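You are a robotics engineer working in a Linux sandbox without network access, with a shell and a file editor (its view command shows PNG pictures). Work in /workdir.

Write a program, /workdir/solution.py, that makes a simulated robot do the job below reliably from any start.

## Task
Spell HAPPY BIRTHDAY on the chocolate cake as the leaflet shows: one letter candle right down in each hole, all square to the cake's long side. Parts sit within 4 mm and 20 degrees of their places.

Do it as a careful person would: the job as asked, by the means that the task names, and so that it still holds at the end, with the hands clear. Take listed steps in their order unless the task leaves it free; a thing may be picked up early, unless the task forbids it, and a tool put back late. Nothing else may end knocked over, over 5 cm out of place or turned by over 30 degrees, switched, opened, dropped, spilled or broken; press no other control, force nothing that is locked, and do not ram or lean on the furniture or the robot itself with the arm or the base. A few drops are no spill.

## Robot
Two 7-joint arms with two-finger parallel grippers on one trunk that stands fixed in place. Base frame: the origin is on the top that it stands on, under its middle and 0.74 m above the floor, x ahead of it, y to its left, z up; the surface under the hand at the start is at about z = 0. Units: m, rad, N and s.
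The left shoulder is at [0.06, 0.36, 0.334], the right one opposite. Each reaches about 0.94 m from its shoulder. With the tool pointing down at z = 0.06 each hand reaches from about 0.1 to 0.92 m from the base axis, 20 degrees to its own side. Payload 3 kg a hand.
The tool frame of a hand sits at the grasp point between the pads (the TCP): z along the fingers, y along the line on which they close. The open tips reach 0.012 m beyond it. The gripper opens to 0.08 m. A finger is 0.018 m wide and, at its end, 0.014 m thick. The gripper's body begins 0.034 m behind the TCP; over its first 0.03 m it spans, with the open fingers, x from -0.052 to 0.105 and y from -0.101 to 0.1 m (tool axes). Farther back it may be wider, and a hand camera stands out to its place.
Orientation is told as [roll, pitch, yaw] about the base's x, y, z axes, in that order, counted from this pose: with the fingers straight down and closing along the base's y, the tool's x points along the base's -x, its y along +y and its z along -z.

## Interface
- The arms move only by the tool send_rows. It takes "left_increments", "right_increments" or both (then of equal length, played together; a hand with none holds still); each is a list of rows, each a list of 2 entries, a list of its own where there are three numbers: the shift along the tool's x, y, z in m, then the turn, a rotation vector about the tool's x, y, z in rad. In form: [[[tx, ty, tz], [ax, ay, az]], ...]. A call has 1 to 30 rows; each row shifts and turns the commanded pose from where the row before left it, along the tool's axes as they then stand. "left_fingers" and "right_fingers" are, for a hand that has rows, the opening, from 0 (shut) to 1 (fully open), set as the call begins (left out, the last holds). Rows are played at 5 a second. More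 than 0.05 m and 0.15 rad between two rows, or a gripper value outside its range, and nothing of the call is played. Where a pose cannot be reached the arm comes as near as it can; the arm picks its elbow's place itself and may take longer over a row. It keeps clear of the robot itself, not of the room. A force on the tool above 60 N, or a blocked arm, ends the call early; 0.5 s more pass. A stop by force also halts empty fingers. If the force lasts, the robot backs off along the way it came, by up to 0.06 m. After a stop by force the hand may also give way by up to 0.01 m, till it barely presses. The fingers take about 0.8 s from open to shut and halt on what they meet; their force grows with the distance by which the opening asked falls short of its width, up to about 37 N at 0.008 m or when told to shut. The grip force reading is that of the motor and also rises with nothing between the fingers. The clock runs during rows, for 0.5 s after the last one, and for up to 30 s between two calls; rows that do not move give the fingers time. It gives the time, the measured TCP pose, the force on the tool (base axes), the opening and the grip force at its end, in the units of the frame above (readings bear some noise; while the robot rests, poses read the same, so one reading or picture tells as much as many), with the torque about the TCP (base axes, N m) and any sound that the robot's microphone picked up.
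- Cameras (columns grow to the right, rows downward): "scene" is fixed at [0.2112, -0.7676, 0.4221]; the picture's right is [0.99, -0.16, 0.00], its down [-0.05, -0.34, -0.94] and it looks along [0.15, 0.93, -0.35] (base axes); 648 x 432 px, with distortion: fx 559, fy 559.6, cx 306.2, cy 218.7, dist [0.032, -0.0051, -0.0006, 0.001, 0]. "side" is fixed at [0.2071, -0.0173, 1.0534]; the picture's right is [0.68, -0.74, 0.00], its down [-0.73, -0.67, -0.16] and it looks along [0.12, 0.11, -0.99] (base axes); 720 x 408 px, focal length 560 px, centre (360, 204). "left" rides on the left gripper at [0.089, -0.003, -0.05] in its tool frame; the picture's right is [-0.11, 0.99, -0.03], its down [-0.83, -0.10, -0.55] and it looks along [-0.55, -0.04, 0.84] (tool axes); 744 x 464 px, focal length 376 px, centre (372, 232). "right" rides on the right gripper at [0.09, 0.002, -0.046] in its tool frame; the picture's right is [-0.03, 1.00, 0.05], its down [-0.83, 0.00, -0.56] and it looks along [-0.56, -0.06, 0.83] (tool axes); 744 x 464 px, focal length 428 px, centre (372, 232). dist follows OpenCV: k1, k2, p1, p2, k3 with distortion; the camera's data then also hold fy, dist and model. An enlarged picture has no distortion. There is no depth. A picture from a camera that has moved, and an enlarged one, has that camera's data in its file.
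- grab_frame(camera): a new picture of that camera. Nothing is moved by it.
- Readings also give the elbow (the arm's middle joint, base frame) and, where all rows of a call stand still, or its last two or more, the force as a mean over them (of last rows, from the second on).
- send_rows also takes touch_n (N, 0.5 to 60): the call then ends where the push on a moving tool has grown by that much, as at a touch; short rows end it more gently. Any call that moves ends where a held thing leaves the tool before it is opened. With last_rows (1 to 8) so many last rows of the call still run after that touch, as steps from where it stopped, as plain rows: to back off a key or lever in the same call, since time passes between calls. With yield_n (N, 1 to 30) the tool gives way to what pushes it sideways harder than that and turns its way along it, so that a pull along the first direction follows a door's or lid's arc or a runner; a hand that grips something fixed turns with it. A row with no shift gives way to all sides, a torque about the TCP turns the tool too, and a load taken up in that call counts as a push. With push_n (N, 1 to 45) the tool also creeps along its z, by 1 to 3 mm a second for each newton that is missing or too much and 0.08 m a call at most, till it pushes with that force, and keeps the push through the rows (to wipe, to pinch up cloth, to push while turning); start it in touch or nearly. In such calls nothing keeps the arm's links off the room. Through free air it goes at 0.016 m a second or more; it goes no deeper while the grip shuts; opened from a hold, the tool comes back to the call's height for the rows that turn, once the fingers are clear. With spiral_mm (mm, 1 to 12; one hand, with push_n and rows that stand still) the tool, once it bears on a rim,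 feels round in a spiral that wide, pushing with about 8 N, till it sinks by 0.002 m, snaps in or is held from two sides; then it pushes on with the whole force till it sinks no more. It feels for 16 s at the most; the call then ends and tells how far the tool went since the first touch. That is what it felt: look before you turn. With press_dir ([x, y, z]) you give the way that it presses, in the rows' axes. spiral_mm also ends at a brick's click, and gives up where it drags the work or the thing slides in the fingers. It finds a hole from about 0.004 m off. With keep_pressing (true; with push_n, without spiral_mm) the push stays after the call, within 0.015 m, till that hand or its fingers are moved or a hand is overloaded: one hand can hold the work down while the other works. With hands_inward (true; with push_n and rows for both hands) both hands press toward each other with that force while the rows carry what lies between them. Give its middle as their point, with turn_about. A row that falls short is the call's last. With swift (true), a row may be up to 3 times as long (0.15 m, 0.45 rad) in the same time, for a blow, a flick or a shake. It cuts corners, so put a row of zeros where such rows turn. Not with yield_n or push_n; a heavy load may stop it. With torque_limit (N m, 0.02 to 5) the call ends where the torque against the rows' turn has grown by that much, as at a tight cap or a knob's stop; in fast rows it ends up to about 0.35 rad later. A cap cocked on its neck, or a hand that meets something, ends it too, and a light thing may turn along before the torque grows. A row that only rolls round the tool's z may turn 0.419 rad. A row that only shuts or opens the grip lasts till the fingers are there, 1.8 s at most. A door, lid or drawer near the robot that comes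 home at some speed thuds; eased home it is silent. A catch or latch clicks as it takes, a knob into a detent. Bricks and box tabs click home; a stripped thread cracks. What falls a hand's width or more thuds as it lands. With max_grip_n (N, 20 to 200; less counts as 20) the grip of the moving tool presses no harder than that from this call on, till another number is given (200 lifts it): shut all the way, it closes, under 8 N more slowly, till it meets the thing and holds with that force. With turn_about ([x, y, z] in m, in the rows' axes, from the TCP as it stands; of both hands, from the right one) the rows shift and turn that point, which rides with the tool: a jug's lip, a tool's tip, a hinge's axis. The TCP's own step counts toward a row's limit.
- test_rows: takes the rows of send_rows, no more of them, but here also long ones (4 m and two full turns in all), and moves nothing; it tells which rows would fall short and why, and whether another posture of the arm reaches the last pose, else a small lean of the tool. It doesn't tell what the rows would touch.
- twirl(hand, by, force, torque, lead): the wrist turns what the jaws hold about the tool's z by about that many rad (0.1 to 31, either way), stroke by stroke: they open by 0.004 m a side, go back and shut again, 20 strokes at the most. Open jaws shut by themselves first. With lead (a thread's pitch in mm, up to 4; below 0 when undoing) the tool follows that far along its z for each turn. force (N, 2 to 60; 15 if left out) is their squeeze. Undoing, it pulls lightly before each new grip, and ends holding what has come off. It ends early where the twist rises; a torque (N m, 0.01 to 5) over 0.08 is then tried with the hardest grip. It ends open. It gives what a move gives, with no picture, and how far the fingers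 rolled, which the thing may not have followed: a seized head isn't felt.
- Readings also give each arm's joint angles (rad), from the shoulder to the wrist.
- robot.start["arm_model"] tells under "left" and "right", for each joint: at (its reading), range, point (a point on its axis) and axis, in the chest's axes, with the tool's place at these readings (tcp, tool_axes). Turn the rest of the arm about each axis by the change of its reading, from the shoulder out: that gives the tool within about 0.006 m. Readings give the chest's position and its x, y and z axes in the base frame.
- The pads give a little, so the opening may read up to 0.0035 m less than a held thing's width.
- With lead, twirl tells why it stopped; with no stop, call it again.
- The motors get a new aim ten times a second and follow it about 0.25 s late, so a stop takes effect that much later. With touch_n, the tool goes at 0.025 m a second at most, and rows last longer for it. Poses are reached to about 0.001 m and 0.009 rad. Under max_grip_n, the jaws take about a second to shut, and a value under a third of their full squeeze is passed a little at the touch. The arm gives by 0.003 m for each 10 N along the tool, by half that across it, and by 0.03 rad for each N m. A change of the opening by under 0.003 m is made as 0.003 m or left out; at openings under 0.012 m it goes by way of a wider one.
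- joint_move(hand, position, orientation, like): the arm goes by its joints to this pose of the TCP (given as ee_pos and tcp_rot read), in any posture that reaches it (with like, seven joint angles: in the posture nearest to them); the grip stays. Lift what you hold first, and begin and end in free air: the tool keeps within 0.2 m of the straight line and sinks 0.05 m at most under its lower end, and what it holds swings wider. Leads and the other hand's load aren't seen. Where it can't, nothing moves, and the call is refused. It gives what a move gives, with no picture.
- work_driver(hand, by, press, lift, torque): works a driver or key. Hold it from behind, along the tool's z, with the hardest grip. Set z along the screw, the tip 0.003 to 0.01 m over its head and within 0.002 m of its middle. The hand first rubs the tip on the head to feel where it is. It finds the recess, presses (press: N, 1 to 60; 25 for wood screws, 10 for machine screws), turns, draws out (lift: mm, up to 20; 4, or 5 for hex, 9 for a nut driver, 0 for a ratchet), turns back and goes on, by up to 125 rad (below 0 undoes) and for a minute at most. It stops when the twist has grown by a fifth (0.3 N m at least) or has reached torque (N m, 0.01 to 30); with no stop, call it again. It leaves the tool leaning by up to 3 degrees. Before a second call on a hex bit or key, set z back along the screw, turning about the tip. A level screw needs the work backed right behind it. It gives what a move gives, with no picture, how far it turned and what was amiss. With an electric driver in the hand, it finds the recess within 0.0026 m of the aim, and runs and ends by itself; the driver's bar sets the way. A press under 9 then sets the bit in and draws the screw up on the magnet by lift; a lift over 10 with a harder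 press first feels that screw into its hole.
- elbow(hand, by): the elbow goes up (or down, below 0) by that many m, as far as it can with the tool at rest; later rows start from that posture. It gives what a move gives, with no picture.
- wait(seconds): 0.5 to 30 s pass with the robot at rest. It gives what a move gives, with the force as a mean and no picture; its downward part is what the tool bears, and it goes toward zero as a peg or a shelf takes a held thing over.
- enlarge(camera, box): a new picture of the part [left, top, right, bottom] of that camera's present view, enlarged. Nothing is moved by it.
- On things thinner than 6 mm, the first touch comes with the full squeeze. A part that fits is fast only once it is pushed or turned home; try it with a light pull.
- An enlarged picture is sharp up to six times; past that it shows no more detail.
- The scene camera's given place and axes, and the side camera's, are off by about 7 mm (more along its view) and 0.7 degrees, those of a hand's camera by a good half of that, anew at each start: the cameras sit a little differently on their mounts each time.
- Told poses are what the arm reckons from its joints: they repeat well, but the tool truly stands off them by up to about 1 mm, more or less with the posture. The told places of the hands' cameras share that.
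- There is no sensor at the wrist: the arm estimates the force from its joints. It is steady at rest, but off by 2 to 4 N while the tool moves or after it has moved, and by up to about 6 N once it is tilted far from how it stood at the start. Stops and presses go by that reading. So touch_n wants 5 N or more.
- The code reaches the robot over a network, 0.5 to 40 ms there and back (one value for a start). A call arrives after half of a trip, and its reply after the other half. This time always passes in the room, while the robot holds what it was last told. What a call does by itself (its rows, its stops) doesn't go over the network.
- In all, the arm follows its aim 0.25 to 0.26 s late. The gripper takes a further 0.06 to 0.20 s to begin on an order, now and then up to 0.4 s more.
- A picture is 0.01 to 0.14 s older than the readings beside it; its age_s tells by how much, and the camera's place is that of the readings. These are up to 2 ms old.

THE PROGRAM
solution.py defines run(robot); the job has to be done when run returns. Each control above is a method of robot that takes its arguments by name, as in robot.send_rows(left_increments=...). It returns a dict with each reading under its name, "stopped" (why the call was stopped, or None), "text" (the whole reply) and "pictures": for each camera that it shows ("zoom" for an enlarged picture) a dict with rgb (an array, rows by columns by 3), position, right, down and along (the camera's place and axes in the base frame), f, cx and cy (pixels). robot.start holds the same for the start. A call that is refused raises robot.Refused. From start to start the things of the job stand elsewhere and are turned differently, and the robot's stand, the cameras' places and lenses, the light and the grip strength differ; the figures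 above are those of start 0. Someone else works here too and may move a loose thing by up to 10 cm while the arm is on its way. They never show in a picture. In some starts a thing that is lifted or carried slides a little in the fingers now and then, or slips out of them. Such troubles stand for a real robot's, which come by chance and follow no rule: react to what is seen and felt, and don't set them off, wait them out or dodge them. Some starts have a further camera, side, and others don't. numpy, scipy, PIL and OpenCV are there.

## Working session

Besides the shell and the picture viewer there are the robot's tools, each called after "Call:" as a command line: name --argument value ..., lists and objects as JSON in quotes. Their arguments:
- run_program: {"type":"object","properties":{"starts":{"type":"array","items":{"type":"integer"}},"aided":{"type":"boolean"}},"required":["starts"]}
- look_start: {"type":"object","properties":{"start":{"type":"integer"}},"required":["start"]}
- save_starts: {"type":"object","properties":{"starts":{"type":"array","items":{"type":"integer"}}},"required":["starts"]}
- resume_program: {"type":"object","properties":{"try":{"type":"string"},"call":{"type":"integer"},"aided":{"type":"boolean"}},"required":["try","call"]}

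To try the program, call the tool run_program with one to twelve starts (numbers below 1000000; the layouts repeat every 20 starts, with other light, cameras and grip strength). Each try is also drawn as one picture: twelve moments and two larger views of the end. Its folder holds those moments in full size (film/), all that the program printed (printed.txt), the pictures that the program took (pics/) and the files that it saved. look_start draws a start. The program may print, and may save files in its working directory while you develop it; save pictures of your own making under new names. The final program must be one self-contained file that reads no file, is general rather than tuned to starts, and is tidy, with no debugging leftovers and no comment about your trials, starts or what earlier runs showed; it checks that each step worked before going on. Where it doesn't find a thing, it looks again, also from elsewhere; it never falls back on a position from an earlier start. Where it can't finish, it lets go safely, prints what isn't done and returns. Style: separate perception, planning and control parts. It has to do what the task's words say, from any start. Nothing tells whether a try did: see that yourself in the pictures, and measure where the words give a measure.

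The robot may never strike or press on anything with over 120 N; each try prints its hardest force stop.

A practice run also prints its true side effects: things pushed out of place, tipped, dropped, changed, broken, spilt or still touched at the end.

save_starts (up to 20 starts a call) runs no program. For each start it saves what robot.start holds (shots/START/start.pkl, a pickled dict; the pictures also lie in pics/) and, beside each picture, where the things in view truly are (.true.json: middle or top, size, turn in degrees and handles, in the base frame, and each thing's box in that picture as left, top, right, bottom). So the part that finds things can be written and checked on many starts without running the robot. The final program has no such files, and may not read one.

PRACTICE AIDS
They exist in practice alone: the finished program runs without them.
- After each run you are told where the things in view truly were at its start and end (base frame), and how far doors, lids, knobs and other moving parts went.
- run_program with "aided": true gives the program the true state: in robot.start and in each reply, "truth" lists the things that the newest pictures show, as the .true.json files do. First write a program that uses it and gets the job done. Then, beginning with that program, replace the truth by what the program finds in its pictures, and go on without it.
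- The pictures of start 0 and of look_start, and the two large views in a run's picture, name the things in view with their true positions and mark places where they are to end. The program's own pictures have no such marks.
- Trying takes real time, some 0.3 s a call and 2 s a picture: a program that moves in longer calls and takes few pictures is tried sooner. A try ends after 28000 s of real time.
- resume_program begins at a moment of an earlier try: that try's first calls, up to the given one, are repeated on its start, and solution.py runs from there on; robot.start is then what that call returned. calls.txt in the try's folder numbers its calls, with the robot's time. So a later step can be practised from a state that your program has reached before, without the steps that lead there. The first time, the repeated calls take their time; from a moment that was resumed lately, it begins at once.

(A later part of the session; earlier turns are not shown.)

```bash
cd /workdir && OMP_NUM_THREADS=1 OPENBLAS_NUM_THREADS=1 python tmp/v1.py > tmp/v1.out 2>&1; cat tmp/v1.out
```

```text
 0(13) 33 Hl:2 Al:2 Pl:2 Pr:3 Yl12:2 Br:3 Il:3 Rl:2 Tl:2 Hr12:5 Dl:2 Ar:3 Yr:3 38s
 1(13) 33 Hl12:2 Al12:2 Pl12:2 Pl:3 Yr:3 Br:3 Ir:3 Rl12:4 Tl:2 Hl:3 Dl:2 Al:4 Ylb:3 41s
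 2(13) 33 Hl:3 Al:3 Pr:3 Pl12:3 Yl12:3 Br:4 Ir:5 RlE12:6>10 Rl:3 Tl:3 Hr12:5 Dl:3 Ar12:3 Yr12:5 54s
 3(13) 33 Hr12:2 Al:2 Pr:3 Pl:2 Yl12:2 Br:3 Ir12:3 Rl:3 Tl:2 Hl12:3 Dr:2 Ar12:2 Yl:4 33s
 4(13) 33 Hr:2 Al:3 Pl:3 Pr12:3 Yl:2 Br12:3 Ir:3 Rl:4 Tl:3 Hr12:4 Dr:3 Al:3 Yr:3 38s
 5(13) 33 Hl:3 Al12:2 Pl:3 Pr:4 Yl:3 Br:3 Ir24:4 Rl:4 Tl:3 Hr12:5 Dl:3 Al:4 Yr:3 51s
 6(13) 33 Hr12:2 Al:2 Pl:2 Pr12:2 Yl12:2 Br:2 Ir:2 Rl12:4 Tr:2 Hr:2 Dr:2 Ar:3 Yr:2 31s
 7(13) 33 Hr:2 Al:2 Pr:2 Pr:3 Yl:2 Br12:7>10 Br:3 Ir:3 Rl:3 Tl:2 Hl12:5 Dr:2 Ar:2 Yl36b:4 44s
 8(13) 33 Hl12:3 Al12:3 Pr12:3 Pl12:4 Yl:3 Br:3 Ir:4 Rl24b:5 Tr:3 Hr12:3 Dl:3 Al:4 Yl:3 44s
 9(13) 33 Hr:3 AlE24:9>9 Ar:3 Pr:3 PrE24:6>10 Pl:3 Yl:3 Br:2 Ir:3 RrE60b:7>12 Rl:3 Tl:2 Hr:4 Dl12:3 Ar12:2 Yl12b:3 67s
10(13) 33 Hr:2 Ar:2 Pr:3 Pr12:3 Yl12:3 Br:3 Ir:2 Rl:3 Tr:2 Hr:3 Dr:3 Ar12:3 Yrb:5 38s
11(13) 33 Hr:3 Al:3 Pl:3 Pr:4 Yl12:3 Br:2 Ir:3 Rl:3 Tl:3 Hr12:9 Dl:2 Al12:3 Yr:4 43s
12(13) 33 HlE34:3 Al:3 Pl:3 Pr:3 Yr:4 Br24b:5 Ir:4 Rl:3 Tr:3 Hl:3 Dl:2 Ar:3 Yr12b:5 46s
13(13) 33 Hr:2 Al:3 Pr12:2 Pr:3 Yl:3 BrE12:4 Ir:4 Rl:3 Tl:3 Hl12:4 Dr:3 Al:3 Yl12:5 44s
14(13) 33 Hr:3 Al:3 Pr:3 Pl:3 Yl:3 BrE12:3 Ir:3 Rl:3 Tl:2 Hr12:4 Dr:3 Ar:3 Yr:3 41s
15(13) 33 Hr:3 Al:3 Pl:3 Pr:3 Yl:3 BrE12:3 Ir:2 Rl24b:6 Tl:2 Hl12:3 Dr:2 Ar:2 Yr:3 40s
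16(13) 33 Hr:3 Al:2 Pl12:2 Pr:3 Yl12:2 Br:3 Ir24:3 Rl:4 Tl:2 Hl:3 Dr:3 Ar:3 Yr:3 44s
17(13) 33 Hr:3 Al:2 Pr:2 Pr:3 Yl:3 BrE12:3 Ir:3 Rl:2 Tl:2 Hl12:3 Dl:2 Ar:2 Yl12:5 34s
18(13) 33 Hr:3 Al:3 Pr12:2 Pr12:3 Yl12:3 BrE12:3 Ir:3 Rl:3 Tl:3 Hr12:5 Dr:3 Ar:3 Yr24b:5 51s
19(13) 33 Hr:2 Al:2 Pr:3 Pr:3 Yl12:2 Br:3 Ir:3 Rl12:5 Tl:2 Hr:3 Dr:4 Al12:4 Yl24b:4 47s
```

Call:
run_program --starts '[115,116,117,118,119,100,101,102,103,104,105,106]' --aided true

```text
start 115: the program ran to its end; ended at 782 s after 501 calls; force stops 0; side effects: none; picture: runs/026_start115/film.png
truly, at the start (base frame, m): chocolate sheet cake middle [0.342, -0.021, 0.033], turned -81.0 degrees; letter h candle middle [0.399, -0.292, 0.033], turned -82.0 degrees; letter a candle middle [0.371, 0.239, 0.033], turned -114.0 degrees; letter p candle middle [0.321, -0.308, 0.033], turned -86.0 degrees; letter p candle middle [0.301, 0.272, 0.033], turned -124.0 degrees; letter y candle middle [0.426, 0.349, 0.033], turned -127.0 degrees; letter b candle middle [0.23, 0.306, 0.033], turned -110.0 degrees; letter i candle middle [0.411, -0.352, 0.033], turned -75.0 degrees; letter r candle middle [0.23, -0.266, 0.033], turned -79.0 degrees; letter t candle middle [0.398, 0.296, 0.033], turned -121.0 degrees; letter h candle middle [0.355, 0.383, 0.033], turned -117.0 degrees; letter d candle middle [0.382, -0.229, 0.033], turned -64.0 degrees; letter a candle middle [0.305, -0.248, 0.033], turned -68.0 degrees; letter y candle middle [0.328, 0.326, 0.033], turned -106.0 degrees; birthday greeting leaflet middle [0.591, -0.016, 0.127], turned -89.0 degrees; small candle stand middle [0.321, -0.31, 0.008], turned -76.0 degrees
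truly, at the end (base frame, m): chocolate sheet cake middle [0.342, -0.021, 0.033], turned -81.0 degrees; letter h candle middle [0.364, 0.048, 0.071], turned -81.0 degrees; letter a candle middle [0.322, -0.103, 0.071], turned -82.0 degrees; letter p candle middle [0.376, -0.014, 0.071], turned -81.0 degrees; letter p candle middle [0.38, -0.045, 0.071], turned -81.0 degrees; letter y candle middle [0.384, -0.077, 0.071], turned -81.0 degrees; letter b candle middle [0.292, 0.084, 0.071], turned -82.0 degrees; letter i candle middle [0.296, 0.051, 0.071], turned -81.0 degrees; letter r candle middle [0.302, 0.022, 0.071], turned -81.0 degrees; letter t candle middle [0.306, -0.01, 0.071], turned -81.0 degrees; letter h candle middle [0.312, -0.042, 0.071], turned -82.0 degrees; letter d candle middle [0.316, -0.072, 0.071], turned -82.0 degrees; letter a candle middle [0.371, 0.015, 0.071], turned -81.0 degrees; letter y candle middle [0.326, -0.135, 0.071], turned -81.0 degrees
HAPPY BIRTHDAY stands on the cake.

start 116: the program ran to its end; ended at 781 s after 525 calls; force stops 0; side effects: none; picture: runs/026_start116/film.png
truly, at the start (base frame, m): chocolate sheet cake middle [0.369, -0.053, 0.029], turned -110.0 degrees; letter h candle middle [0.439, -0.373, 0.03], turned -88.0 degrees; letter a candle middle [0.435, 0.205, 0.03], turned -90.0 degrees; letter p candle middle [0.369, -0.38, 0.03], turned -92.0 degrees; letter p candle middle [0.364, 0.208, 0.03], turned -101.0 degrees; letter y candle middle [0.442, 0.32, 0.03], turned -104.0 degrees; letter b candle middle [0.29, 0.211, 0.03], turned -84.0 degrees; letter i candle middle [0.447, -0.429, 0.03], turned -81.0 degrees; letter r candle middle [0.287, -0.333, 0.03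], turned -85.0 degrees; letter t candle middle [0.437, 0.264, 0.03], turned -97.0 degrees; letter h candle middle [0.366, 0.323, 0.03], turned -94.0 degrees; letter d candle middle [0.431, -0.312, 0.03], turned -70.0 degrees; letter a candle middle [0.36, -0.322, 0.03], turned -60.0 degrees; letter y candle middle [0.366, 0.264, 0.03], turned -83.0 degrees; birthday greeting leaflet middle [0.621, -0.1, 0.126], turned -92.0 degrees; large candle stand middle [0.365, 0.265, 0.006], turned -92.0 degrees
truly, at the end (base frame, m): chocolate sheet cake middle [0.369, -0.053, 0.029], turned -110.0 degrees; letter h candle middle [0.419, -0.009, 0.065], turned -110.0 degrees; letter a candle middle [0.408, -0.035, 0.065], turned -109.0 degrees; letter p candle middle [0.389, -0.09, 0.065], turned -110.0 degrees; letter p candle middle [0.399, -0.063, 0.065], turned -109.0 degrees; letter y candle middle [0.304, -0.137, 0.065], turned -111.0 degrees; letter b candle middle [0.376, 0.055, 0.065], turned -110.0 degrees; letter i candle middle [0.365, 0.027, 0.065], turned -110.0 degrees; letter r candle middle [0.355, -0.001, 0.065], turned -109.0 degrees; letter t candle middle [0.346, -0.027, 0.065], turned -110.0 degrees; letter h candle middle [0.335, -0.055, 0.065], turned -110.0 degrees; letter d candle middle [0.325, -0.082, 0.065], turned -110.0 degrees; letter a candle middle [0.314, -0.111, 0.065], turned -110.0 degrees; letter y candle middle [0.378, -0.119, 0.065], turned -110.0 degrees
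Setback: the right arm fell short: stopped in row 2 (right hand): the arm was blocked (arm near the robot's body); the commanded pose is now the measured one
HAPPY BIRTHDAY stands on the cake.

start 117: the program ran to its end; ended at 748 s after 502 calls; force stops 0; side effects: none; picture: runs/026_start117/film.png
truly, at the start (base frame, m): chocolate sheet cake middle [0.39, 0.079, 0.034], turned -90.0 degrees; letter h candle middle [0.48, -0.295, 0.035], turned -93.0 degrees; letter a candle middle [0.412, 0.349, 0.035], turned -89.0 degrees; letter p candle middle [0.4, -0.297, 0.035], turned -97.0 degrees; letter p candle middle [0.335, 0.351, 0.035], turned -102.0 degrees; letter y candle middle [0.417, 0.472, 0.035], turned -103.0 degrees; letter b candle middle [0.256, 0.353, 0.035], turned -86.0 degrees; letter i candle middle [0.481, -0.356, 0.035], turned -86.0 degrees; letter r candle middle [0.318, -0.239, 0.035], turned -90.0 degrees; letter t candle middle [0.413, 0.412, 0.035], turned -96.0 degrees; letter h candle middle [0.339, 0.474, 0.035], turned -92.0 degrees; letter d candle middle [0.474, -0.23, 0.035], turned -75.0 degrees; letter a candle middle [0.395, -0.235, 0.035], turned -79.0 degrees; letter y candle middle [0.337, 0.411, 0.035], turned -82.0 degrees; birthday greeting leaflet middle [0.639, 0.061, 0.128], turned -88.0 degrees; small candle stand middle [0.4, -0.298, 0.009], turned -87.0 degrees
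truly, at the end (base frame, m): chocolate sheet cake middle [0.39, 0.078, 0.034], turned -90.0 degrees; letter h candle middle [0.424, 0.141, 0.072], turned -90.0 degrees; letter a candle middle [0.424, 0.109, 0.072], turned -90.0 degrees; letter p candle middle [0.423, 0.08, 0.072], turned -89.0 degrees; letter p candle middle [0.424, 0.048, 0.072], turned -89.0 degrees; letter y candle middle [0.423, 0.017, 0.072], turned -90.0 degrees; letter b candle middle [0.357, 0.189, 0.072], turned -90.0 degrees; letter i candle middle [0.356, 0.156, 0.073], turned -90.0 degrees; letter r candle middle [0.356, 0.126, 0.072], turned -89.0 degrees; letter t candle middle [0.357, 0.093, 0.072], turned -89.0 degrees; letter h candle middle [0.356, 0.063, 0.073], turned -89.0 degrees; letter d candle middle [0.357, 0.032, 0.072], turned -89.0 degrees; letter a candle middle [0.358, 0.0, 0.072], turned -91.0 degrees; letter y candle middle [0.357, -0.031, 0.072], turned -90.0 degrees
HAPPY BIRTHDAY stands on the cake.

start 118: the program ran to its end; ended at 865 s after 541 calls; force stops 0; side effects: none; picture: runs/026_start118/film.png
truly, at the start (base frame, m): chocolate sheet cake middle [0.36, 0.051, 0.033], turned -74.0 degrees; letter h candle middle [0.453, -0.307, 0.034], turned -77.0 degrees; letter a candle middle [0.374, 0.283, 0.034], turned -105.0 degrees; letter p candle middle [0.388, -0.327, 0.034], turned -81.0 degrees; letter p candle middle [0.307, 0.297, 0.034], turned -111.0 degrees; letter y candle middle [0.398, 0.389, 0.034], turned -114.0 degrees; letter b candle middle [0.239, 0.311, 0.034], turned -97.0 degrees; letter i candle middle [0.471, -0.357, 0.034], turned -70.0 degrees; letter r candle middle [0.305, -0.297, 0.034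], turned -74.0 degrees; letter t candle middle [0.385, 0.337, 0.034], turned -107.0 degrees; letter h candle middle [0.328, 0.403, 0.034], turned -104.0 degrees; letter d candle middle [0.435, -0.252, 0.034], turned -59.0 degrees; letter a candle middle [0.371, -0.275, 0.034], turned -63.0 degrees; letter y candle middle [0.319, 0.348, 0.034], turned -93.0 degrees; birthday greeting leaflet middle [0.609, 0.014, 0.132], turned -84.0 degrees; small candle stand middle [0.388, -0.328, 0.012], turned -71.0 degrees
truly, at the end (base frame, m): chocolate sheet cake middle [0.36, 0.051, 0.033], turned -74.0 degrees; letter h candle middle [0.374, 0.112, 0.067], turned -73.0 degrees; letter a candle middle [0.35, -0.023, 0.067], turned -75.0 degrees; letter p candle middle [0.389, 0.06, 0.067], turned -74.0 degrees; letter p candle middle [0.396, 0.033, 0.067], turned -75.0 degrees; letter y candle middle [0.404, 0.005, 0.067], turned -75.0 degrees; letter b candle middle [0.306, 0.138, 0.067], turned -74.0 degrees; letter i candle middle [0.313, 0.109, 0.067], turned -74.0 degrees; letter r candle middle [0.32, 0.084, 0.067], turned -75.0 degrees; letter t candle middle [0.328, 0.057, 0.067], turned -74.0 degrees; letter h candle middle [0.335, 0.031, 0.067], turned -75.0 degrees; letter d candle middle [0.343, 0.004, 0.067], turned -75.0 degrees; letter a candle middle [0.381, 0.086, 0.067], turned -74.0 degrees; letter y candle middle [0.358, -0.05, 0.067], turned -75.0 degrees
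Setback: the left arm found no clear way
Setback: the left arm found no clear way
Setback: the left arm found no clear way
Setback: the left arm found no clear way
HAPPY BIRTHDAY stands on the cake.

start 119: the program ran to its end; ended at 791 s after 514 calls; force stops 0; side effects: none; picture: runs/026_start119/film.png
truly, at the start (base frame, m): chocolate sheet cake middle [0.333, -0.083, 0.03], turned -135.0 degrees; letter h candle middle [0.46, -0.417, 0.031], turned -94.0 degrees; letter a candle middle [0.377, 0.177, 0.031], turned -114.0 degrees; letter p candle middle [0.392, -0.417, 0.031], turned -98.0 degrees; letter p candle middle [0.315, 0.208, 0.031], turned -125.0 degrees; letter y candle middle [0.425, 0.277, 0.031], turned -123.0 degrees; letter b candle middle [0.252, 0.239, 0.031], turned -111.0 degrees; letter i candle middle [0.462, -0.473, 0.031], turned -79.0 degrees; letter r candle middle [0.32, -0.363, 0.031], turned -91.0 degrees; letter t candle middle [0.402, 0.227, 0.031], turned -121.0 degrees; letter h candle middle [0.363, 0.307, 0.031], turned -118.0 degrees; letter d candle middle [0.459, -0.359, 0.031], turned -76.0 degrees; letter a candle middle [0.388, -0.361, 0.031], turned -80.0 degrees; letter y candle middle [0.338, 0.256, 0.031], turned -122.0 degrees; birthday greeting leaflet middle [0.606, 0.003, 0.129], turned -84.0 degrees; small candle stand middle [0.391, -0.418, 0.008], turned -88.0 degrees
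truly, at the end (base frame, m): chocolate sheet cake middle [0.333, -0.083, 0.03], turned -135.0 degrees; letter h candle middle [0.393, -0.066, 0.064], turned -134.0 degrees; letter a candle middle [0.373, -0.086, 0.064], turned -135.0 degrees; letter p candle middle [0.335, -0.124, 0.064], turned -135.0 degrees; letter p candle middle [0.354, -0.104, 0.064], turned -135.0 degrees; letter y candle middle [0.314, -0.144, 0.064], turned -135.0 degrees; letter b candle middle [0.382, 0.007, 0.064], turned -135.0 degrees; letter i candle middle [0.361, -0.012, 0.064], turned -135.0 degrees; letter r candle middle [0.341, -0.034, 0.064], turned -135.0 degrees; letter t candle middle [0.321, -0.053, 0.064], turned -135.0 degrees; letter h candle middle [0.302, -0.071, 0.064], turned -135.0 degrees; letter d candle middle [0.283, -0.091, 0.064], turned -135.0 degrees; letter a candle middle [0.263, -0.112, 0.064], turned -135.0 degrees; letter y candle middle [0.243, -0.132, 0.064], turned -135.0 degrees
HAPPY BIRTHDAY stands on the cake.

start 100: the program ran to its end; ended at 738 s after 494 calls; force stops 0; side effects: none; picture: runs/026_start100/film.png
truly, at the start (base frame, m): chocolate sheet cake middle [0.383, 0.068, 0.037], turned -81.0 degrees; letter h candle middle [0.397, -0.239, 0.038], turned -90.0 degrees; letter a candle middle [0.413, 0.287, 0.038], turned -88.0 degrees; letter p candle middle [0.323, -0.245, 0.038], turned -94.0 degrees; letter p candle middle [0.337, 0.288, 0.038], turned -89.0 degrees; letter y candle middle [0.412, 0.407, 0.038], turned -102.0 degrees; letter b candle middle [0.261, 0.288, 0.038], turned -85.0 degrees; letter i candle middle [0.404, -0.297, 0.038], turned -70.0 degrees; letter r candle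 middle [0.24, -0.193, 0.038], turned -87.0 degrees; letter t candle middle [0.413, 0.348, 0.038], turned -95.0 degrees; letter h candle middle [0.336, 0.407, 0.038], turned -92.0 degrees; letter d candle middle [0.39, -0.176, 0.038], turned -73.0 degrees; letter a candle middle [0.314, -0.185, 0.038], turned -64.0 degrees; letter y candle middle [0.337, 0.346, 0.038], turned -81.0 degrees; birthday greeting leaflet middle [0.609, 0.071, 0.133], turned -84.0 degrees; large candle stand middle [0.337, 0.347, 0.013], turned -90.0 degrees
truly, at the end (base frame, m): chocolate sheet cake middle [0.383, 0.068, 0.037], turned -81.0 degrees; letter h candle middle [0.406, 0.132, 0.074], turned -83.0 degrees; letter a candle middle [0.362, -0.012, 0.074], turned -82.0 degrees; letter p candle middle [0.415, 0.073, 0.074], turned -82.0 degrees; letter p candle middle [0.42, 0.043, 0.074], turned -81.0 degrees; letter y candle middle [0.425, 0.012, 0.074], turned -82.0 degrees; letter b candle middle [0.335, 0.169, 0.074], turned -81.0 degrees; letter i candle middle [0.34, 0.137, 0.074], turned -82.0 degrees; letter r candle middle [0.344, 0.107, 0.074], turned -81.0 degrees; letter t candle middle [0.349, 0.079, 0.074], turned -82.0 degrees; letter h candle middle [0.353, 0.047, 0.074], turned -81.0 degrees; letter d candle middle [0.358, 0.018, 0.074], turned -81.0 degrees; letter a candle middle [0.411, 0.104, 0.074], turned -82.0 degrees; letter y candle middle [0.367, -0.043, 0.074], turned -82.0 degrees
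HAPPY BIRTHDAY stands on the cake.

start 101: the program ran to its end; ended at 743 s after 488 calls; force stops 0; side effects: none; picture: runs/026_start101/film.png
truly, at the start (base frame, m): chocolate sheet cake middle [0.382, -0.046, 0.029], turned -105.0 degrees; letter h candle middle [0.373, -0.33, 0.029], turned -95.0 degrees; letter a candle middle [0.471, 0.231, 0.029], turned -91.0 degrees; letter p candle middle [0.299, -0.329, 0.029], turned -99.0 degrees; letter p candle middle [0.398, 0.235, 0.029], turned -102.0 degrees; letter y candle middle [0.479, 0.349, 0.029], turned -105.0 degrees; letter b candle middle [0.322, 0.238, 0.029], turned -88.0 degrees; letter i candle middle [0.374, -0.388, 0.029], turned -88.0 degrees; letter r candle middle [0.222, -0.27, 0.029], turned -92.0 degrees; letter t candle middle [0.474, 0.291, 0.029], turned -98.0 degrees; letter h candle middle [0.402, 0.353, 0.029], turned -95.0 degrees; letter d candle middle [0.372, -0.267, 0.029], turned -86.0 degrees; letter a candle middle [0.299, -0.269, 0.029], turned -81.0 degrees; letter y candle middle [0.401, 0.293, 0.029], turned -84.0 degrees; birthday greeting leaflet middle [0.628, -0.08, 0.125], turned -98.0 degrees; large candle stand middle [0.4, 0.294, 0.005], turned -93.0 degrees
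truly, at the end (base frame, m): chocolate sheet cake middle [0.382, -0.046, 0.029], turned -105.0 degrees; letter h candle middle [0.348, -0.052, 0.066], turned -105.0 degrees; letter a candle middle [0.421, -0.024, 0.066], turned -105.0 degrees; letter p candle middle [0.406, -0.082, 0.066], turned -104.0 degrees; letter p candle middle [0.414, -0.053, 0.066], turned -104.0 degrees; letter y candle middle [0.398, -0.113, 0.066], turned -105.0 degrees; letter b candle middle [0.378, 0.065, 0.066], turned -105.0 degrees; letter i candle middle [0.371, 0.036, 0.066], turned -105.0 degrees; letter r candle middle [0.362, 0.007, 0.066], turned -104.0 degrees; letter t candle middle [0.355, -0.023, 0.066], turned -104.0 degrees; letter h candle middle [0.428, 0.004, 0.066], turned -105.0 degrees; letter d candle middle [0.34, -0.081, 0.066], turned -105.0 degrees; letter a candle middle [0.333, -0.112, 0.065], turned -104.0 degrees; letter y candle middle [0.324, -0.141, 0.066], turned -105.0 degrees
HAPPY BIRTHDAY stands on the cake.

start 102: the program ran to its end; ended at 908 s after 600 calls; force stops 0; side effects: none; picture: runs/026_start102/film.png
truly, at the start (base frame, m): chocolate sheet cake middle [0.286, -0.051, 0.036], turned -98.0 degrees; letter h candle middle [0.341, -0.342, 0.036], turned -97.0 degrees; letter a candle middle [0.372, 0.276, 0.036], turned -86.0 degrees; letter p candle middle [0.267, -0.339, 0.036], turned -101.0 degrees; letter p candle middle [0.299, 0.274, 0.036], turned -97.0 degrees; letter y candle middle [0.37, 0.394, 0.036], turned -100.0 degrees; letter b candle middle [0.223, 0.27, 0.036], turned -83.0 degrees; letter i candle middle [0.34, -0.4, 0.036], turned -90.0 degrees; letter r candle middle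 [0.192, -0.278, 0.036], turned -94.0 degrees; letter t candle middle [0.37, 0.336, 0.036], turned -93.0 degrees; letter h candle middle [0.292, 0.391, 0.036], turned -90.0 degrees; letter d candle middle [0.342, -0.279, 0.036], turned -79.0 degrees; letter a candle middle [0.266, -0.279, 0.036], turned -83.0 degrees; letter y candle middle [0.297, 0.331, 0.036], turned -79.0 degrees; birthday greeting leaflet middle [0.553, -0.03, 0.132], turned -96.0 degrees; small candle stand middle [0.266, -0.34, 0.012], turned -91.0 degrees
truly, at the end (base frame, m): chocolate sheet cake middle [0.286, -0.051, 0.036], turned -98.0 degrees; letter h candle middle [0.327, 0.003, 0.072], turned -99.0 degrees; letter a candle middle [0.243, -0.121, 0.072], turned -98.0 degrees; letter p candle middle [0.314, -0.085, 0.072], turned -99.0 degrees; letter p candle middle [0.318, -0.055, 0.072], turned -98.0 degrees; letter y candle middle [0.31, -0.116, 0.072], turned -99.0 degrees; letter b candle middle [0.27, 0.059, 0.072], turned -98.0 degrees; letter i candle middle [0.265, 0.028, 0.072], turned -98.0 degrees; letter r candle middle [0.261, -0.001, 0.072], turned -98.0 degrees; letter t candle middle [0.257, -0.031, 0.072], turned -99.0 degrees; letter h candle middle [0.252, -0.06, 0.073], turned -99.0 degrees; letter d candle middle [0.247, -0.09, 0.072], turned -98.0 degrees; letter a candle middle [0.322, -0.025, 0.072], turned -99.0 degrees; letter y candle middle [0.239, -0.151, 0.072], turned -99.0 degrees
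Setback: the right arm can't get down to the I
HAPPY BIRTHDAY stands on the cake.

start 103: the program ran to its end; ended at 791 s after 506 calls; force stops 0; side effects: none; picture: runs/026_start103/film.png
truly, at the start (base frame, m): chocolate sheet cake middle [0.304, 0.025, 0.037], turned -52.0 degrees; letter h candle middle [0.378, -0.332, 0.037], turned -121.0 degrees; letter a candle middle [0.431, 0.291, 0.037], turned -96.0 degrees; letter p candle middle [0.307, -0.296, 0.037], turned -125.0 degrees; letter p candle middle [0.355, 0.302, 0.037], turned -107.0 degrees; letter y candle middle [0.451, 0.413, 0.037], turned -110.0 degrees; letter b candle middle [0.277, 0.313, 0.037], turned -93.0 degrees; letter i candle middle [0.35, -0.385, 0.037], turned -114.0 degrees; letter r candle middle [0.262, -0.205, 0.037], turned -118.0 degrees; letter t candle middle [0.44, 0.354, 0.037], turned -103.0 degrees; letter h candle middle [0.373, 0.424, 0.037], turned -100.0 degrees; letter d candle middle [0.404, -0.272, 0.037], turned -105.0 degrees; letter a candle middle [0.332, -0.238, 0.037], turned -109.0 degrees; letter y candle middle [0.364, 0.362, 0.037], turned -89.0 degrees; birthday greeting leaflet middle [0.604, 0.005, 0.131], turned -97.0 degrees; large candle stand middle [0.363, 0.363, 0.012], turned -98.0 degrees
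truly, at the end (base frame, m): chocolate sheet cake middle [0.304, 0.025, 0.037], turned -52.0 degrees; letter h candle middle [0.293, 0.095, 0.075], turned -53.0 degrees; letter a candle middle [0.312, 0.069, 0.075], turned -54.0 degrees; letter p candle middle [0.33, 0.046, 0.075], turned -53.0 degrees; letter p candle middle [0.349, 0.021, 0.075], turned -53.0 degrees; letter y candle middle [0.369, -0.005, 0.075], turned -52.0 degrees; letter b candle middle [0.21, 0.092, 0.075], turned -52.0 degrees; letter i candle middle [0.23, 0.066, 0.075], turned -52.0 degrees; letter r candle middle [0.249, 0.042, 0.075], turned -52.0 degrees; letter t candle middle [0.268, 0.018, 0.075], turned -52.0 degrees; letter h candle middle [0.288, -0.007, 0.075], turned -52.0 degrees; letter d candle middle [0.306, -0.033, 0.075], turned -53.0 degrees; letter a candle middle [0.325, -0.058, 0.075], turned -53.0 degrees; letter y candle middle [0.345, -0.084, 0.075], turned -52.0 degrees
HAPPY BIRTHDAY stands on the cake.

start 104: the program ran to its end; ended at 767 s after 500 calls; force stops 0; side effects: none; picture: runs/026_start104/film.png
truly, at the start (base frame, m): chocolate sheet cake middle [0.384, -0.062, 0.032], turned 101.0 degrees; letter h candle middle [0.44, -0.345, 0.033], turned -76.0 degrees; letter a candle middle [0.44, 0.266, 0.033], turned -78.0 degrees; letter p candle middle [0.37, -0.368, 0.033], turned -71.0 degrees; letter p candle middle [0.368, 0.254, 0.033], turned -89.0 degrees; letter y candle middle [0.422, 0.383, 0.033], turned -92.0 degrees; letter b candle middle [0.293, 0.24, 0.033], turned -75.0 degrees; letter i candle middle [0.46, -0.399, 0.033], turned -69.0 degrees; letter r candle middle [0.279, -0.338, 0.033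], turned -75.0 degrees; letter t candle middle [0.429, 0.326, 0.033], turned -85.0 degrees; letter h candle middle [0.345, 0.369, 0.033], turned -82.0 degrees; letter d candle middle [0.419, -0.286, 0.033], turned -58.0 degrees; letter a candle middle [0.35, -0.312, 0.033], turned -41.0 degrees; letter y candle middle [0.358, 0.31, 0.033], turned -71.0 degrees; small candle stand middle [0.37, -0.37, 0.008], turned -70.0 degrees; birthday greeting leaflet middle [0.626, -0.074, 0.128], turned -88.0 degrees
truly, at the end (base frame, m): chocolate sheet cake middle [0.384, -0.062, 0.032], turned 101.0 degrees; letter h candle middle [0.363, -0.128, 0.069], turned 101.0 degrees; letter a candle middle [0.358, -0.098, 0.069], turned 100.0 degrees; letter p candle middle [0.347, -0.039, 0.069], turned 101.0 degrees; letter p candle middle [0.353, -0.069, 0.069], turned 102.0 degrees; letter y candle middle [0.34, -0.009, 0.069], turned 101.0 degrees; letter b candle middle [0.436, -0.16, 0.069], turned 102.0 degrees; letter i candle middle [0.43, -0.13, 0.069], turned 101.0 degrees; letter r candle middle [0.424, -0.101, 0.069], turned 101.0 degrees; letter t candle middle [0.419, -0.071, 0.069], turned 101.0 degrees; letter h candle middle [0.412, -0.04, 0.069], turned 100.0 degrees; letter d candle middle [0.407, -0.011, 0.069], turned 101.0 degrees; letter a candle middle [0.402, 0.017, 0.069], turned 101.0 degrees; letter y candle middle [0.396, 0.048, 0.069], turned 101.0 degrees
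HAPPY BIRTHDAY stands on the cake.

start 105: the program ran to its end; ended at 773 s after 492 calls; force stops 0; side effects: none; picture: runs/026_start105/film.png
truly, at the start (base frame, m): chocolate sheet cake middle [0.383, 0.061, 0.029], turned -92.0 degrees; letter h candle middle [0.417, -0.283, 0.03], turned -60.0 degrees; letter a candle middle [0.387, 0.28, 0.03], turned -89.0 degrees; letter p candle middle [0.36, -0.322, 0.03], turned -66.0 degrees; letter p candle middle [0.318, 0.282, 0.03], turned -100.0 degrees; letter y candle middle [0.391, 0.391, 0.03], turned -103.0 degrees; letter b candle middle [0.247, 0.283, 0.03], turned -86.0 degrees; letter i candle middle [0.449, -0.327, 0.03], turned -53.0 degrees; letter r candle middle [0.27, -0.318, 0.03], turned -57.0 degrees; letter t candle middle [0.388, 0.337, 0.03], turned -96.0 degrees; letter h candle middle [0.318, 0.392, 0.03], turned -93.0 degrees; letter d candle middle [0.383, -0.235, 0.03], turned -40.0 degrees; letter a candle middle [0.327, -0.276, 0.03], turned -46.0 degrees; letter y candle middle [0.32, 0.336, 0.03], turned -82.0 degrees; birthday greeting leaflet middle [0.616, -0.001, 0.128], turned -85.0 degrees; large candle stand middle [0.319, 0.337, 0.007], turned -91.0 degrees
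truly, at the end (base frame, m): chocolate sheet cake middle [0.383, 0.061, 0.029], turned -92.0 degrees; letter h candle middle [0.415, 0.116, 0.064], turned -92.0 degrees; letter a candle middle [0.414, 0.087, 0.064], turned -92.0 degrees; letter p candle middle [0.414, 0.061, 0.064], turned -92.0 degrees; letter p candle middle [0.413, 0.033, 0.064], turned -90.0 degrees; letter y candle middle [0.411, 0.003, 0.064], turned -92.0 degrees; letter b candle middle [0.356, 0.161, 0.064], turned -92.0 degrees; letter i candle middle [0.355, 0.133, 0.064], turned -92.0 degrees; letter r candle middle [0.355, 0.105, 0.064], turned -92.0 degrees; letter t candle middle [0.354, 0.077, 0.064], turned -91.0 degrees; letter h candle middle [0.353, 0.048, 0.064], turned -92.0 degrees; letter d candle middle [0.352, 0.02, 0.064], turned -92.0 degrees; letter a candle middle [0.351, -0.009, 0.064], turned -92.0 degrees; letter y candle middle [0.351, -0.036, 0.064], turned -92.0 degrees
HAPPY BIRTHDAY stands on the cake.

start 106: the program ran to its end; ended at 1775 s after 1155 calls; force stops 1, the hardest at 69 N; side effects: none; picture: runs/026_start106/film.png
truly, at the start (base frame, m): chocolate sheet cake middle [0.388, -0.062, 0.032], turned -70.0 degrees; letter h candle middle [0.438, -0.433, 0.033], turned -93.0 degrees; letter a candle middle [0.421, 0.187, 0.033], turned -77.0 degrees; letter p candle middle [0.362, -0.434, 0.033], turned -97.0 degrees; letter p candle middle [0.348, 0.173, 0.033], turned -88.0 degrees; letter y candle middle [0.4, 0.304, 0.033], turned -91.0 degrees; letter b candle middle [0.273, 0.159, 0.033], turned -74.0 degrees; letter i candle middle [0.439, -0.491, 0.033], turned -86.0 degrees; letter r candle middle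 [0.283, -0.378, 0.033], turned -90.0 degrees; letter t candle middle [0.409, 0.246, 0.033], turned -84.0 degrees; letter h candle middle [0.326, 0.289, 0.033], turned -81.0 degrees; letter d candle middle [0.433, -0.37, 0.033], turned -75.0 degrees; letter a candle middle [0.357, -0.374, 0.033], turned -79.0 degrees; letter y candle middle [0.338, 0.23, 0.033], turned -70.0 degrees; birthday greeting leaflet middle [0.638, -0.075, 0.128], turned -88.0 degrees; small candle stand middle [0.362, -0.436, 0.008], turned -87.0 degrees
truly, at the end (base frame, m): chocolate sheet cake middle [0.388, -0.062, 0.032], turned -70.0 degrees; letter h candle middle [0.398, 0.007, 0.069], turned -70.0 degrees; letter a candle middle [0.408, -0.022, 0.069], turned -70.0 degrees; letter p candle middle [0.428, -0.079, 0.069], turned -70.0 degrees; letter p candle middle [0.418, -0.05, 0.069], turned -70.0 degrees; letter y candle middle [0.439, -0.107, 0.069], turned -70.0 degrees; letter b candle middle [0.321, 0.027, 0.069], turned -71.0 degrees; letter i candle middle [0.41, -0.474, 0.026], turned -114.0 degrees; letter r candle middle [0.341, -0.03, 0.069], turned -70.0 degrees; letter t candle middle [0.352, -0.058, 0.069], turned -70.0 degrees; letter h candle middle [0.363, -0.086, 0.069], turned -70.0 degrees; letter d candle middle [0.373, -0.115, 0.069], turned -70.0 degrees; letter a candle middle [0.383, -0.144, 0.069], turned -70.0 degrees; letter y candle middle [0.395, -0.172, 0.069], turned -70.0 degrees
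Setback: the right arm fell short: stopped in row 7 (right hand): the held thing left the tool; the commanded pose is now the measured one
Setback: no I was found within reach
Setback: no I was found within reach
Setback: no I was found within reach
Setback: no I was found within reach
Setback: no I was found within reach
Setback: no I was found within reach
Setback: no I was found within reach
Setback: the right arm fell short: stopped in row 1 (right hand): the force on the tool passed its limit at 69 N (the readings are from after the stop); the commanded pose is now the measured one
Setback: the right arm fell short: stopped in row 2 (right hand): the arm was blocked (arm near the robot's body); the commanded pose is now the measured one
Setback: the spike of the Y doesn't show clearly
Setback: the spike of the Y doesn't show clearly
Setback: the spike of the Y doesn't show clearly
Setback: the spike of the Y doesn't show clearly
Setback: no I was found within reach
Setback: no I was found within reach
Setback: no I was found within reach
Setback: no I was found within reach
Setback: no I was found within reach
Setback: no I was found within reach
Setback: no I was found within reach
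Setback: no I was found within reach
Not set: I (place 7)
```

```bash
cd /workdir; cl(){ cut -c1-${1:-210} | sed 's/array//g; s/  */ /g'; }; sed -n '/PICK 6 I/,/candles/p' runs/026_start106/log.txt | grep -v find_cake | head -14 | cl; echo; grep -B7 -A9 "passed its limit" runs/026_start106/log.txt | cl | head -22; echo; sed -n '/PICK 12 Y/,/seated Y/p' runs/026_start106/log.txt | grep -E "PICK|hole|rings|locate|SETBACK S" | cl | head -24
```

```text
 247 380 55/ 538 PICK 6 I right [ 0.44 -0.492 0.002] w 9 tilt 0.0 0.88 [-0.289 -0.182 -0.047 2.706 -0.015 0.617 -1.963]
 252 389 56/ 545 confirm I sup 0.89 [] tip [ 0.2 -0.1 0. ] mid [ 0. -0.3 0. ] rot [ 0.2 -0.2 -0.3] true err [0.4 0.4 0.5] tilt 3 yaw -86.0
 254 391 56/ 547 confirm I sup 0.94 [] tip [ 0.5 -0.4 -0. ] mid [ 0.5 -0.1 -0. ] rot [-0.4 0. 0.7] true err [ 0.3 -0.2 0.5] tilt 3 yaw -86.0
 257 396 56/ 554 send_ [ 0.439 -0.492 0.086] 0.0089 [0.2, 0.5, -0.7] [(([-0.7, -0.3, 12.3]), 3)]
 258 398 56/ 556 !! send_rows stopped in row 7 (right hand): the held thing left the tool; the commanded pose is now the measured one []
 258 398 56/ 556 send_ [ 0.44 -0.491 0.188] 0.0 [1.4, 0.3, -1.6] []
 258 400 56/ 556 SETBACK Setback the right arm fell short: stopped in row 7 (right hand): the held thing left the tool; the commanded pose is now the measured one [([ 0.147, -0.7 , 0.002, 2. , 0.
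 276 419 60/ 576 cake [388.274 -61.69 62.43 ] -69.9 1.0048 [([0., 0., 0.]), ([0., 0., 0.])]
 276 419 61/ 577 leaflet (([ 0.625, -0.076, 0.127]), ([0.222, 0.158, 0.011]))
 276 419 62/ 578 stands [(([0.336, 0.229, 0.008]), ([0.112, 0.099, 0.013])), (([ 0.361, -0.43 , 0.008]), ([0.102, 0.093, 0.013]))] [ 0.205 -0.247]
 276 419 62/ 579 views [('right', ([0.05, 0.15, 0.25])), ('right', ([ 0.1 , -0.12, 0.25])), ('right', ([-0.16, -0.03, 0.25]))]
 286 441 63/ 594 views [('right', ([ 0.15, -0.05, 0.25])), ('right', ([-0.05, -0.15, 0.25])), ('right', ([0.05, 0.15, 0.25]))]
 297 458 67/ 613 candles 6 of 7 Y[336. 231.] H[324. 290.] T[409. 246.] A[ 358. -375.] R[ 282. -379.] D[ 433. -371.]

 641 1006 165/1163 send_ [ 0.363 -0.086 0.115] 0.0089 [0.9, -1.7, -0.1] [(([-0.6, 0.2, 18.4]), 0)]
 642 1007 165/1166 send_ [ 0.363 -0.086 0.106] 0.0089 [0.8, -1.0, 0.7] [(([-0.6, 0.2, 18.1]), 0)]
 644 1009 165/1169 send_ [ 0.363 -0.086 0.09 ] 0.0089 [1.6, -2.5, 1.0] [(([-0.6, 0. , 18.3]), 0)]
 648 1014 165/1173 seated H sup 0.95 [] tip [0.4 0.2 0.9] mid [-1.5 1.2 0.8] rot [-1.3 -2.4 -0.3] true err [0.7 0.2 0.5] tilt 3 yaw -70.0
 648 1014 166/1173 PICK 10 D right [ 0.433 -0.371 0.003] w 9 tilt 0.0 0.85 [ 0.008 -0.267 -0.041 2.794 -0.019 0.615 -1.849]
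 654 1023 166/1178 confirm D sup 0.92 [] tip [ 0.6 2.7 -0. ] mid [ 0.5 0.6 -0.1] rot [ 2.6 -0.1 -0.7] true err [0.3 0.8 0.8] tilt 7 yaw -76.0
 656 1025 166/1180 confirm D sup 0.85 [] tip [ 0.6 -0.1 -0. ] mid [ 0.6 -0.1 -0. ] rot [-0. -0. 0.2] true err [0.3 0.2 0.8] tilt 7 yaw -76.0
 658 1027 166/1183 !! send_rows stopped in row 1 (right hand): the force on the tool passed its limit at 69 N (the readings are from after the stop); the commanded pose is now the measured one []
 658 1029 166/1183 SETBACK Setback the right arm fell short: stopped in row 1 (right hand): the force on the tool passed its limit at 69 N (the readings are from after the stop); the commanded pose is now the
 661 1035 167/1187 PICK 10 D right [ 0.436 -0.372 0.003] w 9 tilt 12.0 0.69 [-0.116 -0.225 0.03 2.732 0.309 0.729 0.988]
 665 1041 168/1191 confirm D sup 0.86 [] tip [-0.9 -0. -0. ] mid [-1.2 1. -0. ] rot [-1.3 -0.4 0.2] true err [-0.3 0.5 0.8] tilt 6 yaw -76.0
 667 1043 168/1193 confirm D sup 0.89 [] tip [-0.7 -0.3 0. ] mid [-0.9 0.1 0. ] rot [-0.4 -0.3 -0.2] true err [-0.5 1.3 0.8] tilt 6 yaw -76.0
 670 1048 168/1201 send_ [ 0.434 -0.37 0.091] 0.0089 [1.5, -2.2, -2.4] [(([-5.1, 0.4, 17.4]), 5)]
 671 1050 168/1204 send_ [ 0.435 -0.371 0.187] 0.0089 [0.8, -2.9, -2.8] [(([-5.1, -0.2, 17.2]), 5)]
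 672 1052 168/1208 joint [ 0.409 -0.144 0.192] 0.0089 [0.4, -3.1, -1.5] [(([-4.9, -0.4, 17.6]), 6)]
 672 1054 169/1208 hole 10 True top [ 0.464 -0.173 0.051 2.686 0.363 0.628 1.442] watch [ 0.557 0.169 0.081 2.058 0.3 0.979 -1.611] [-0.167 0.199 0.211]
 675 1058 169/1216 rings right 3 of 3 [ 0.6 -0.2 0.1] [0.3 0.9 0.5]
 675 1058 169/1216 locate_held D sup 0.85 [0.94] tip [2.5 0.4 0.8] mid [0.1 0.4 0.7] rot [ 0. -3. -0.] true err [-0.2 0.3 1.8] tilt 5 yaw -70.0

 737 1142 181/1321 PICK 12 Y right [0.336 0.231 0.003] w 9 tilt 0.0 0.82 [ 0.847 0.493 0.319 1.795 -0.193 0.884 -0.663]
 753 1171 182/1347 hole 12 True top [ 0.489 -0.178 0.017 2.686 0.002 0.634 -1.419] watch [ 0.31 0.146 0.226 1.939 0.245 1.141 -1.65 ] [-0.212 0.254 0.267]
 756 1175 182/1353 rings right 1 of 1 [-0.4 -0.2 0. ] [ 0.3 -0.7 -0.1]
 756 1175 183/1353 locate_held Y sup 0.92 [0.9] tip [ 0.6 0.4 -0.7] mid [ 1.4 0.3 -0.7] rot [0.1 0.9 0.2] true err [ 1. -0.2 -0.1] tilt 3 yaw -70.0
 758 1179 183/1359 rings right 0 of 1 [0. 0. 0.] [0. 0. 0.]
 759 1179 183/1360 rings left 1 of 1 [-0.1 0. -0. ] [-0.1 -0.5 -0. ]
 759 1179 183/1360 locate_held Y sup 0.32 [0.93] tip [-1.1 1.4 -0.7] mid [ 1.9 0.6 -0.8] rot [0.9 3.6 0.1] true err [ 1. 0.5 -0.3] tilt 3 yaw -70.0
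 759 1179 183/1360 locate_held Y sup 0.32 [0.93] tip [-1.1 1.4 -0.7] mid [ 1.9 0.6 -0.8] rot [0.9 3.6 0.1] true err [ 1. 0.5 -0.3] tilt 3 yaw -70.0
 759 1179 183/1360 hole 12 True top [ 0.489 -0.178 0.017 2.686 0.002 0.634 -1.419] watch [-0.313 -0.024 0.94 2.057 0.167 1.136 -1.304] [-0.23 0.18 0.31]
 762 1183 183/1365 rings left 1 of 0 [-0.1 0. -0. ] [-0.2 -0.5 -0. ]
 762 1183 184/1366 locate_held Y sup 0.23 [0.9 0.93] tip [-0.5 0.5 -1.7] mid [ 2.6 -0. -1.8] rot [0.7 3.8 0. ] true err [ 0.6 -0.3 -1.3] tilt 3 yaw -70.0
 762 1183 184/1366 locate_held Y sup 0.23 [0.9 0.93] tip [-0.5 0.5 -1.7] mid [ 2.6 -0. -1.8] rot [0.7 3.8 0. ] true err [ 0.6 -0.3 -1.3] tilt 3 yaw -70.0
 762 1183 185/1367 hole 12 True top [ 0.489 -0.178 0.017 2.686 0.002 0.634 -1.419] watch [-0.313 -0.024 0.94 2.057 0.167 1.136 -1.304] [-0.23 0.18 0.31]
 764 1185 185/1370 rings left 1 of 0 [-0.2 0. -0. ] [-0.2 -0.7 -0. ]
 764 1185 185/1371 locate_held Y sup 0.49 [0.9 0.93 0.93] tip [-0.5 0.5 -1.7] mid [ 2.4 0.1 -1.8] rot [0.5 3.6 0.1] true err [ 0.7 -0.2 -1.3] tilt 3 yaw -70.0
 764 1185 186/1371 locate_held Y sup 0.49 [0.9 0.93 0.93] tip [-0.5 0.5 -1.7] mid [ 2.4 0.1 -1.8] rot [0.5 3.6 0.1] true err [ 0.7 -0.2 -1.3] tilt 3 yaw -70.0
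 764 1185 187/1372 hole 12 True top [ 0.489 -0.178 0.017 2.686 0.002 0.634 -1.419] watch [ 0.31 0.146 0.226 1.939 0.245 1.141 -1.65 ] [-0.212 0.254 0.267]
 766 1188 187/1376 rings left 1 of 1 [-0.3 0. -0. ] [-0.1 -1.3 -0. ]
 766 1188 187/1377 locate_held Y sup 0.26 [0.92 0.93 0.93 0.88] tip [-0.2 0.3 -2.1] mid [ 2. 0.3 -2.1] rot [-0. 2.7 0.1] true err [ 0.7 -0.1 -1.6] tilt 3 yaw -70.0
 766 1188 189/1378 locate_held Y sup 0.26 [0.92 0.93 0.93 0.88] tip [-0.2 0.3 -2.1] mid [ 2. 0.3 -2.1] rot [-0. 2.7 0.1] true err [ 0.7 -0.1 -1.6] tilt 3 yaw -70.0
 766 1188 189/1378 SETBACK Setback the spike of the Y doesn't show clearly [([ 0.297, 0.147, 0.239, 1.937, 0.246, 1.143, -1.648]), ([ 0.482, 0.023, 0.021, 2.709, -0.005, 0.41 , -1.415])]
 771 1198 190/1395 hole 12 True top [ 0.543 -0.18 -0.04 2.688 -0.016 0.634 -1.407] watch [ 0.31 0.146 0.226 1.939 0.245 1.141 -1.65 ] [-0.212 0.254 0.267]
 774 1202 190/1403 rings right 1 of 1 [-0.4 -0.1 0.1] [ 0.1 -0.8 -0.1]
 774 1202 190/1403 locate_held Y sup 0.90 [0.9] tip [ 0.8 0.4 -0.7] mid [ 1.4 0.3 -0.7] rot [0.1 0.8 0.2] true err [0.6 0.1 0.1] tilt 3 yaw -70.0
```

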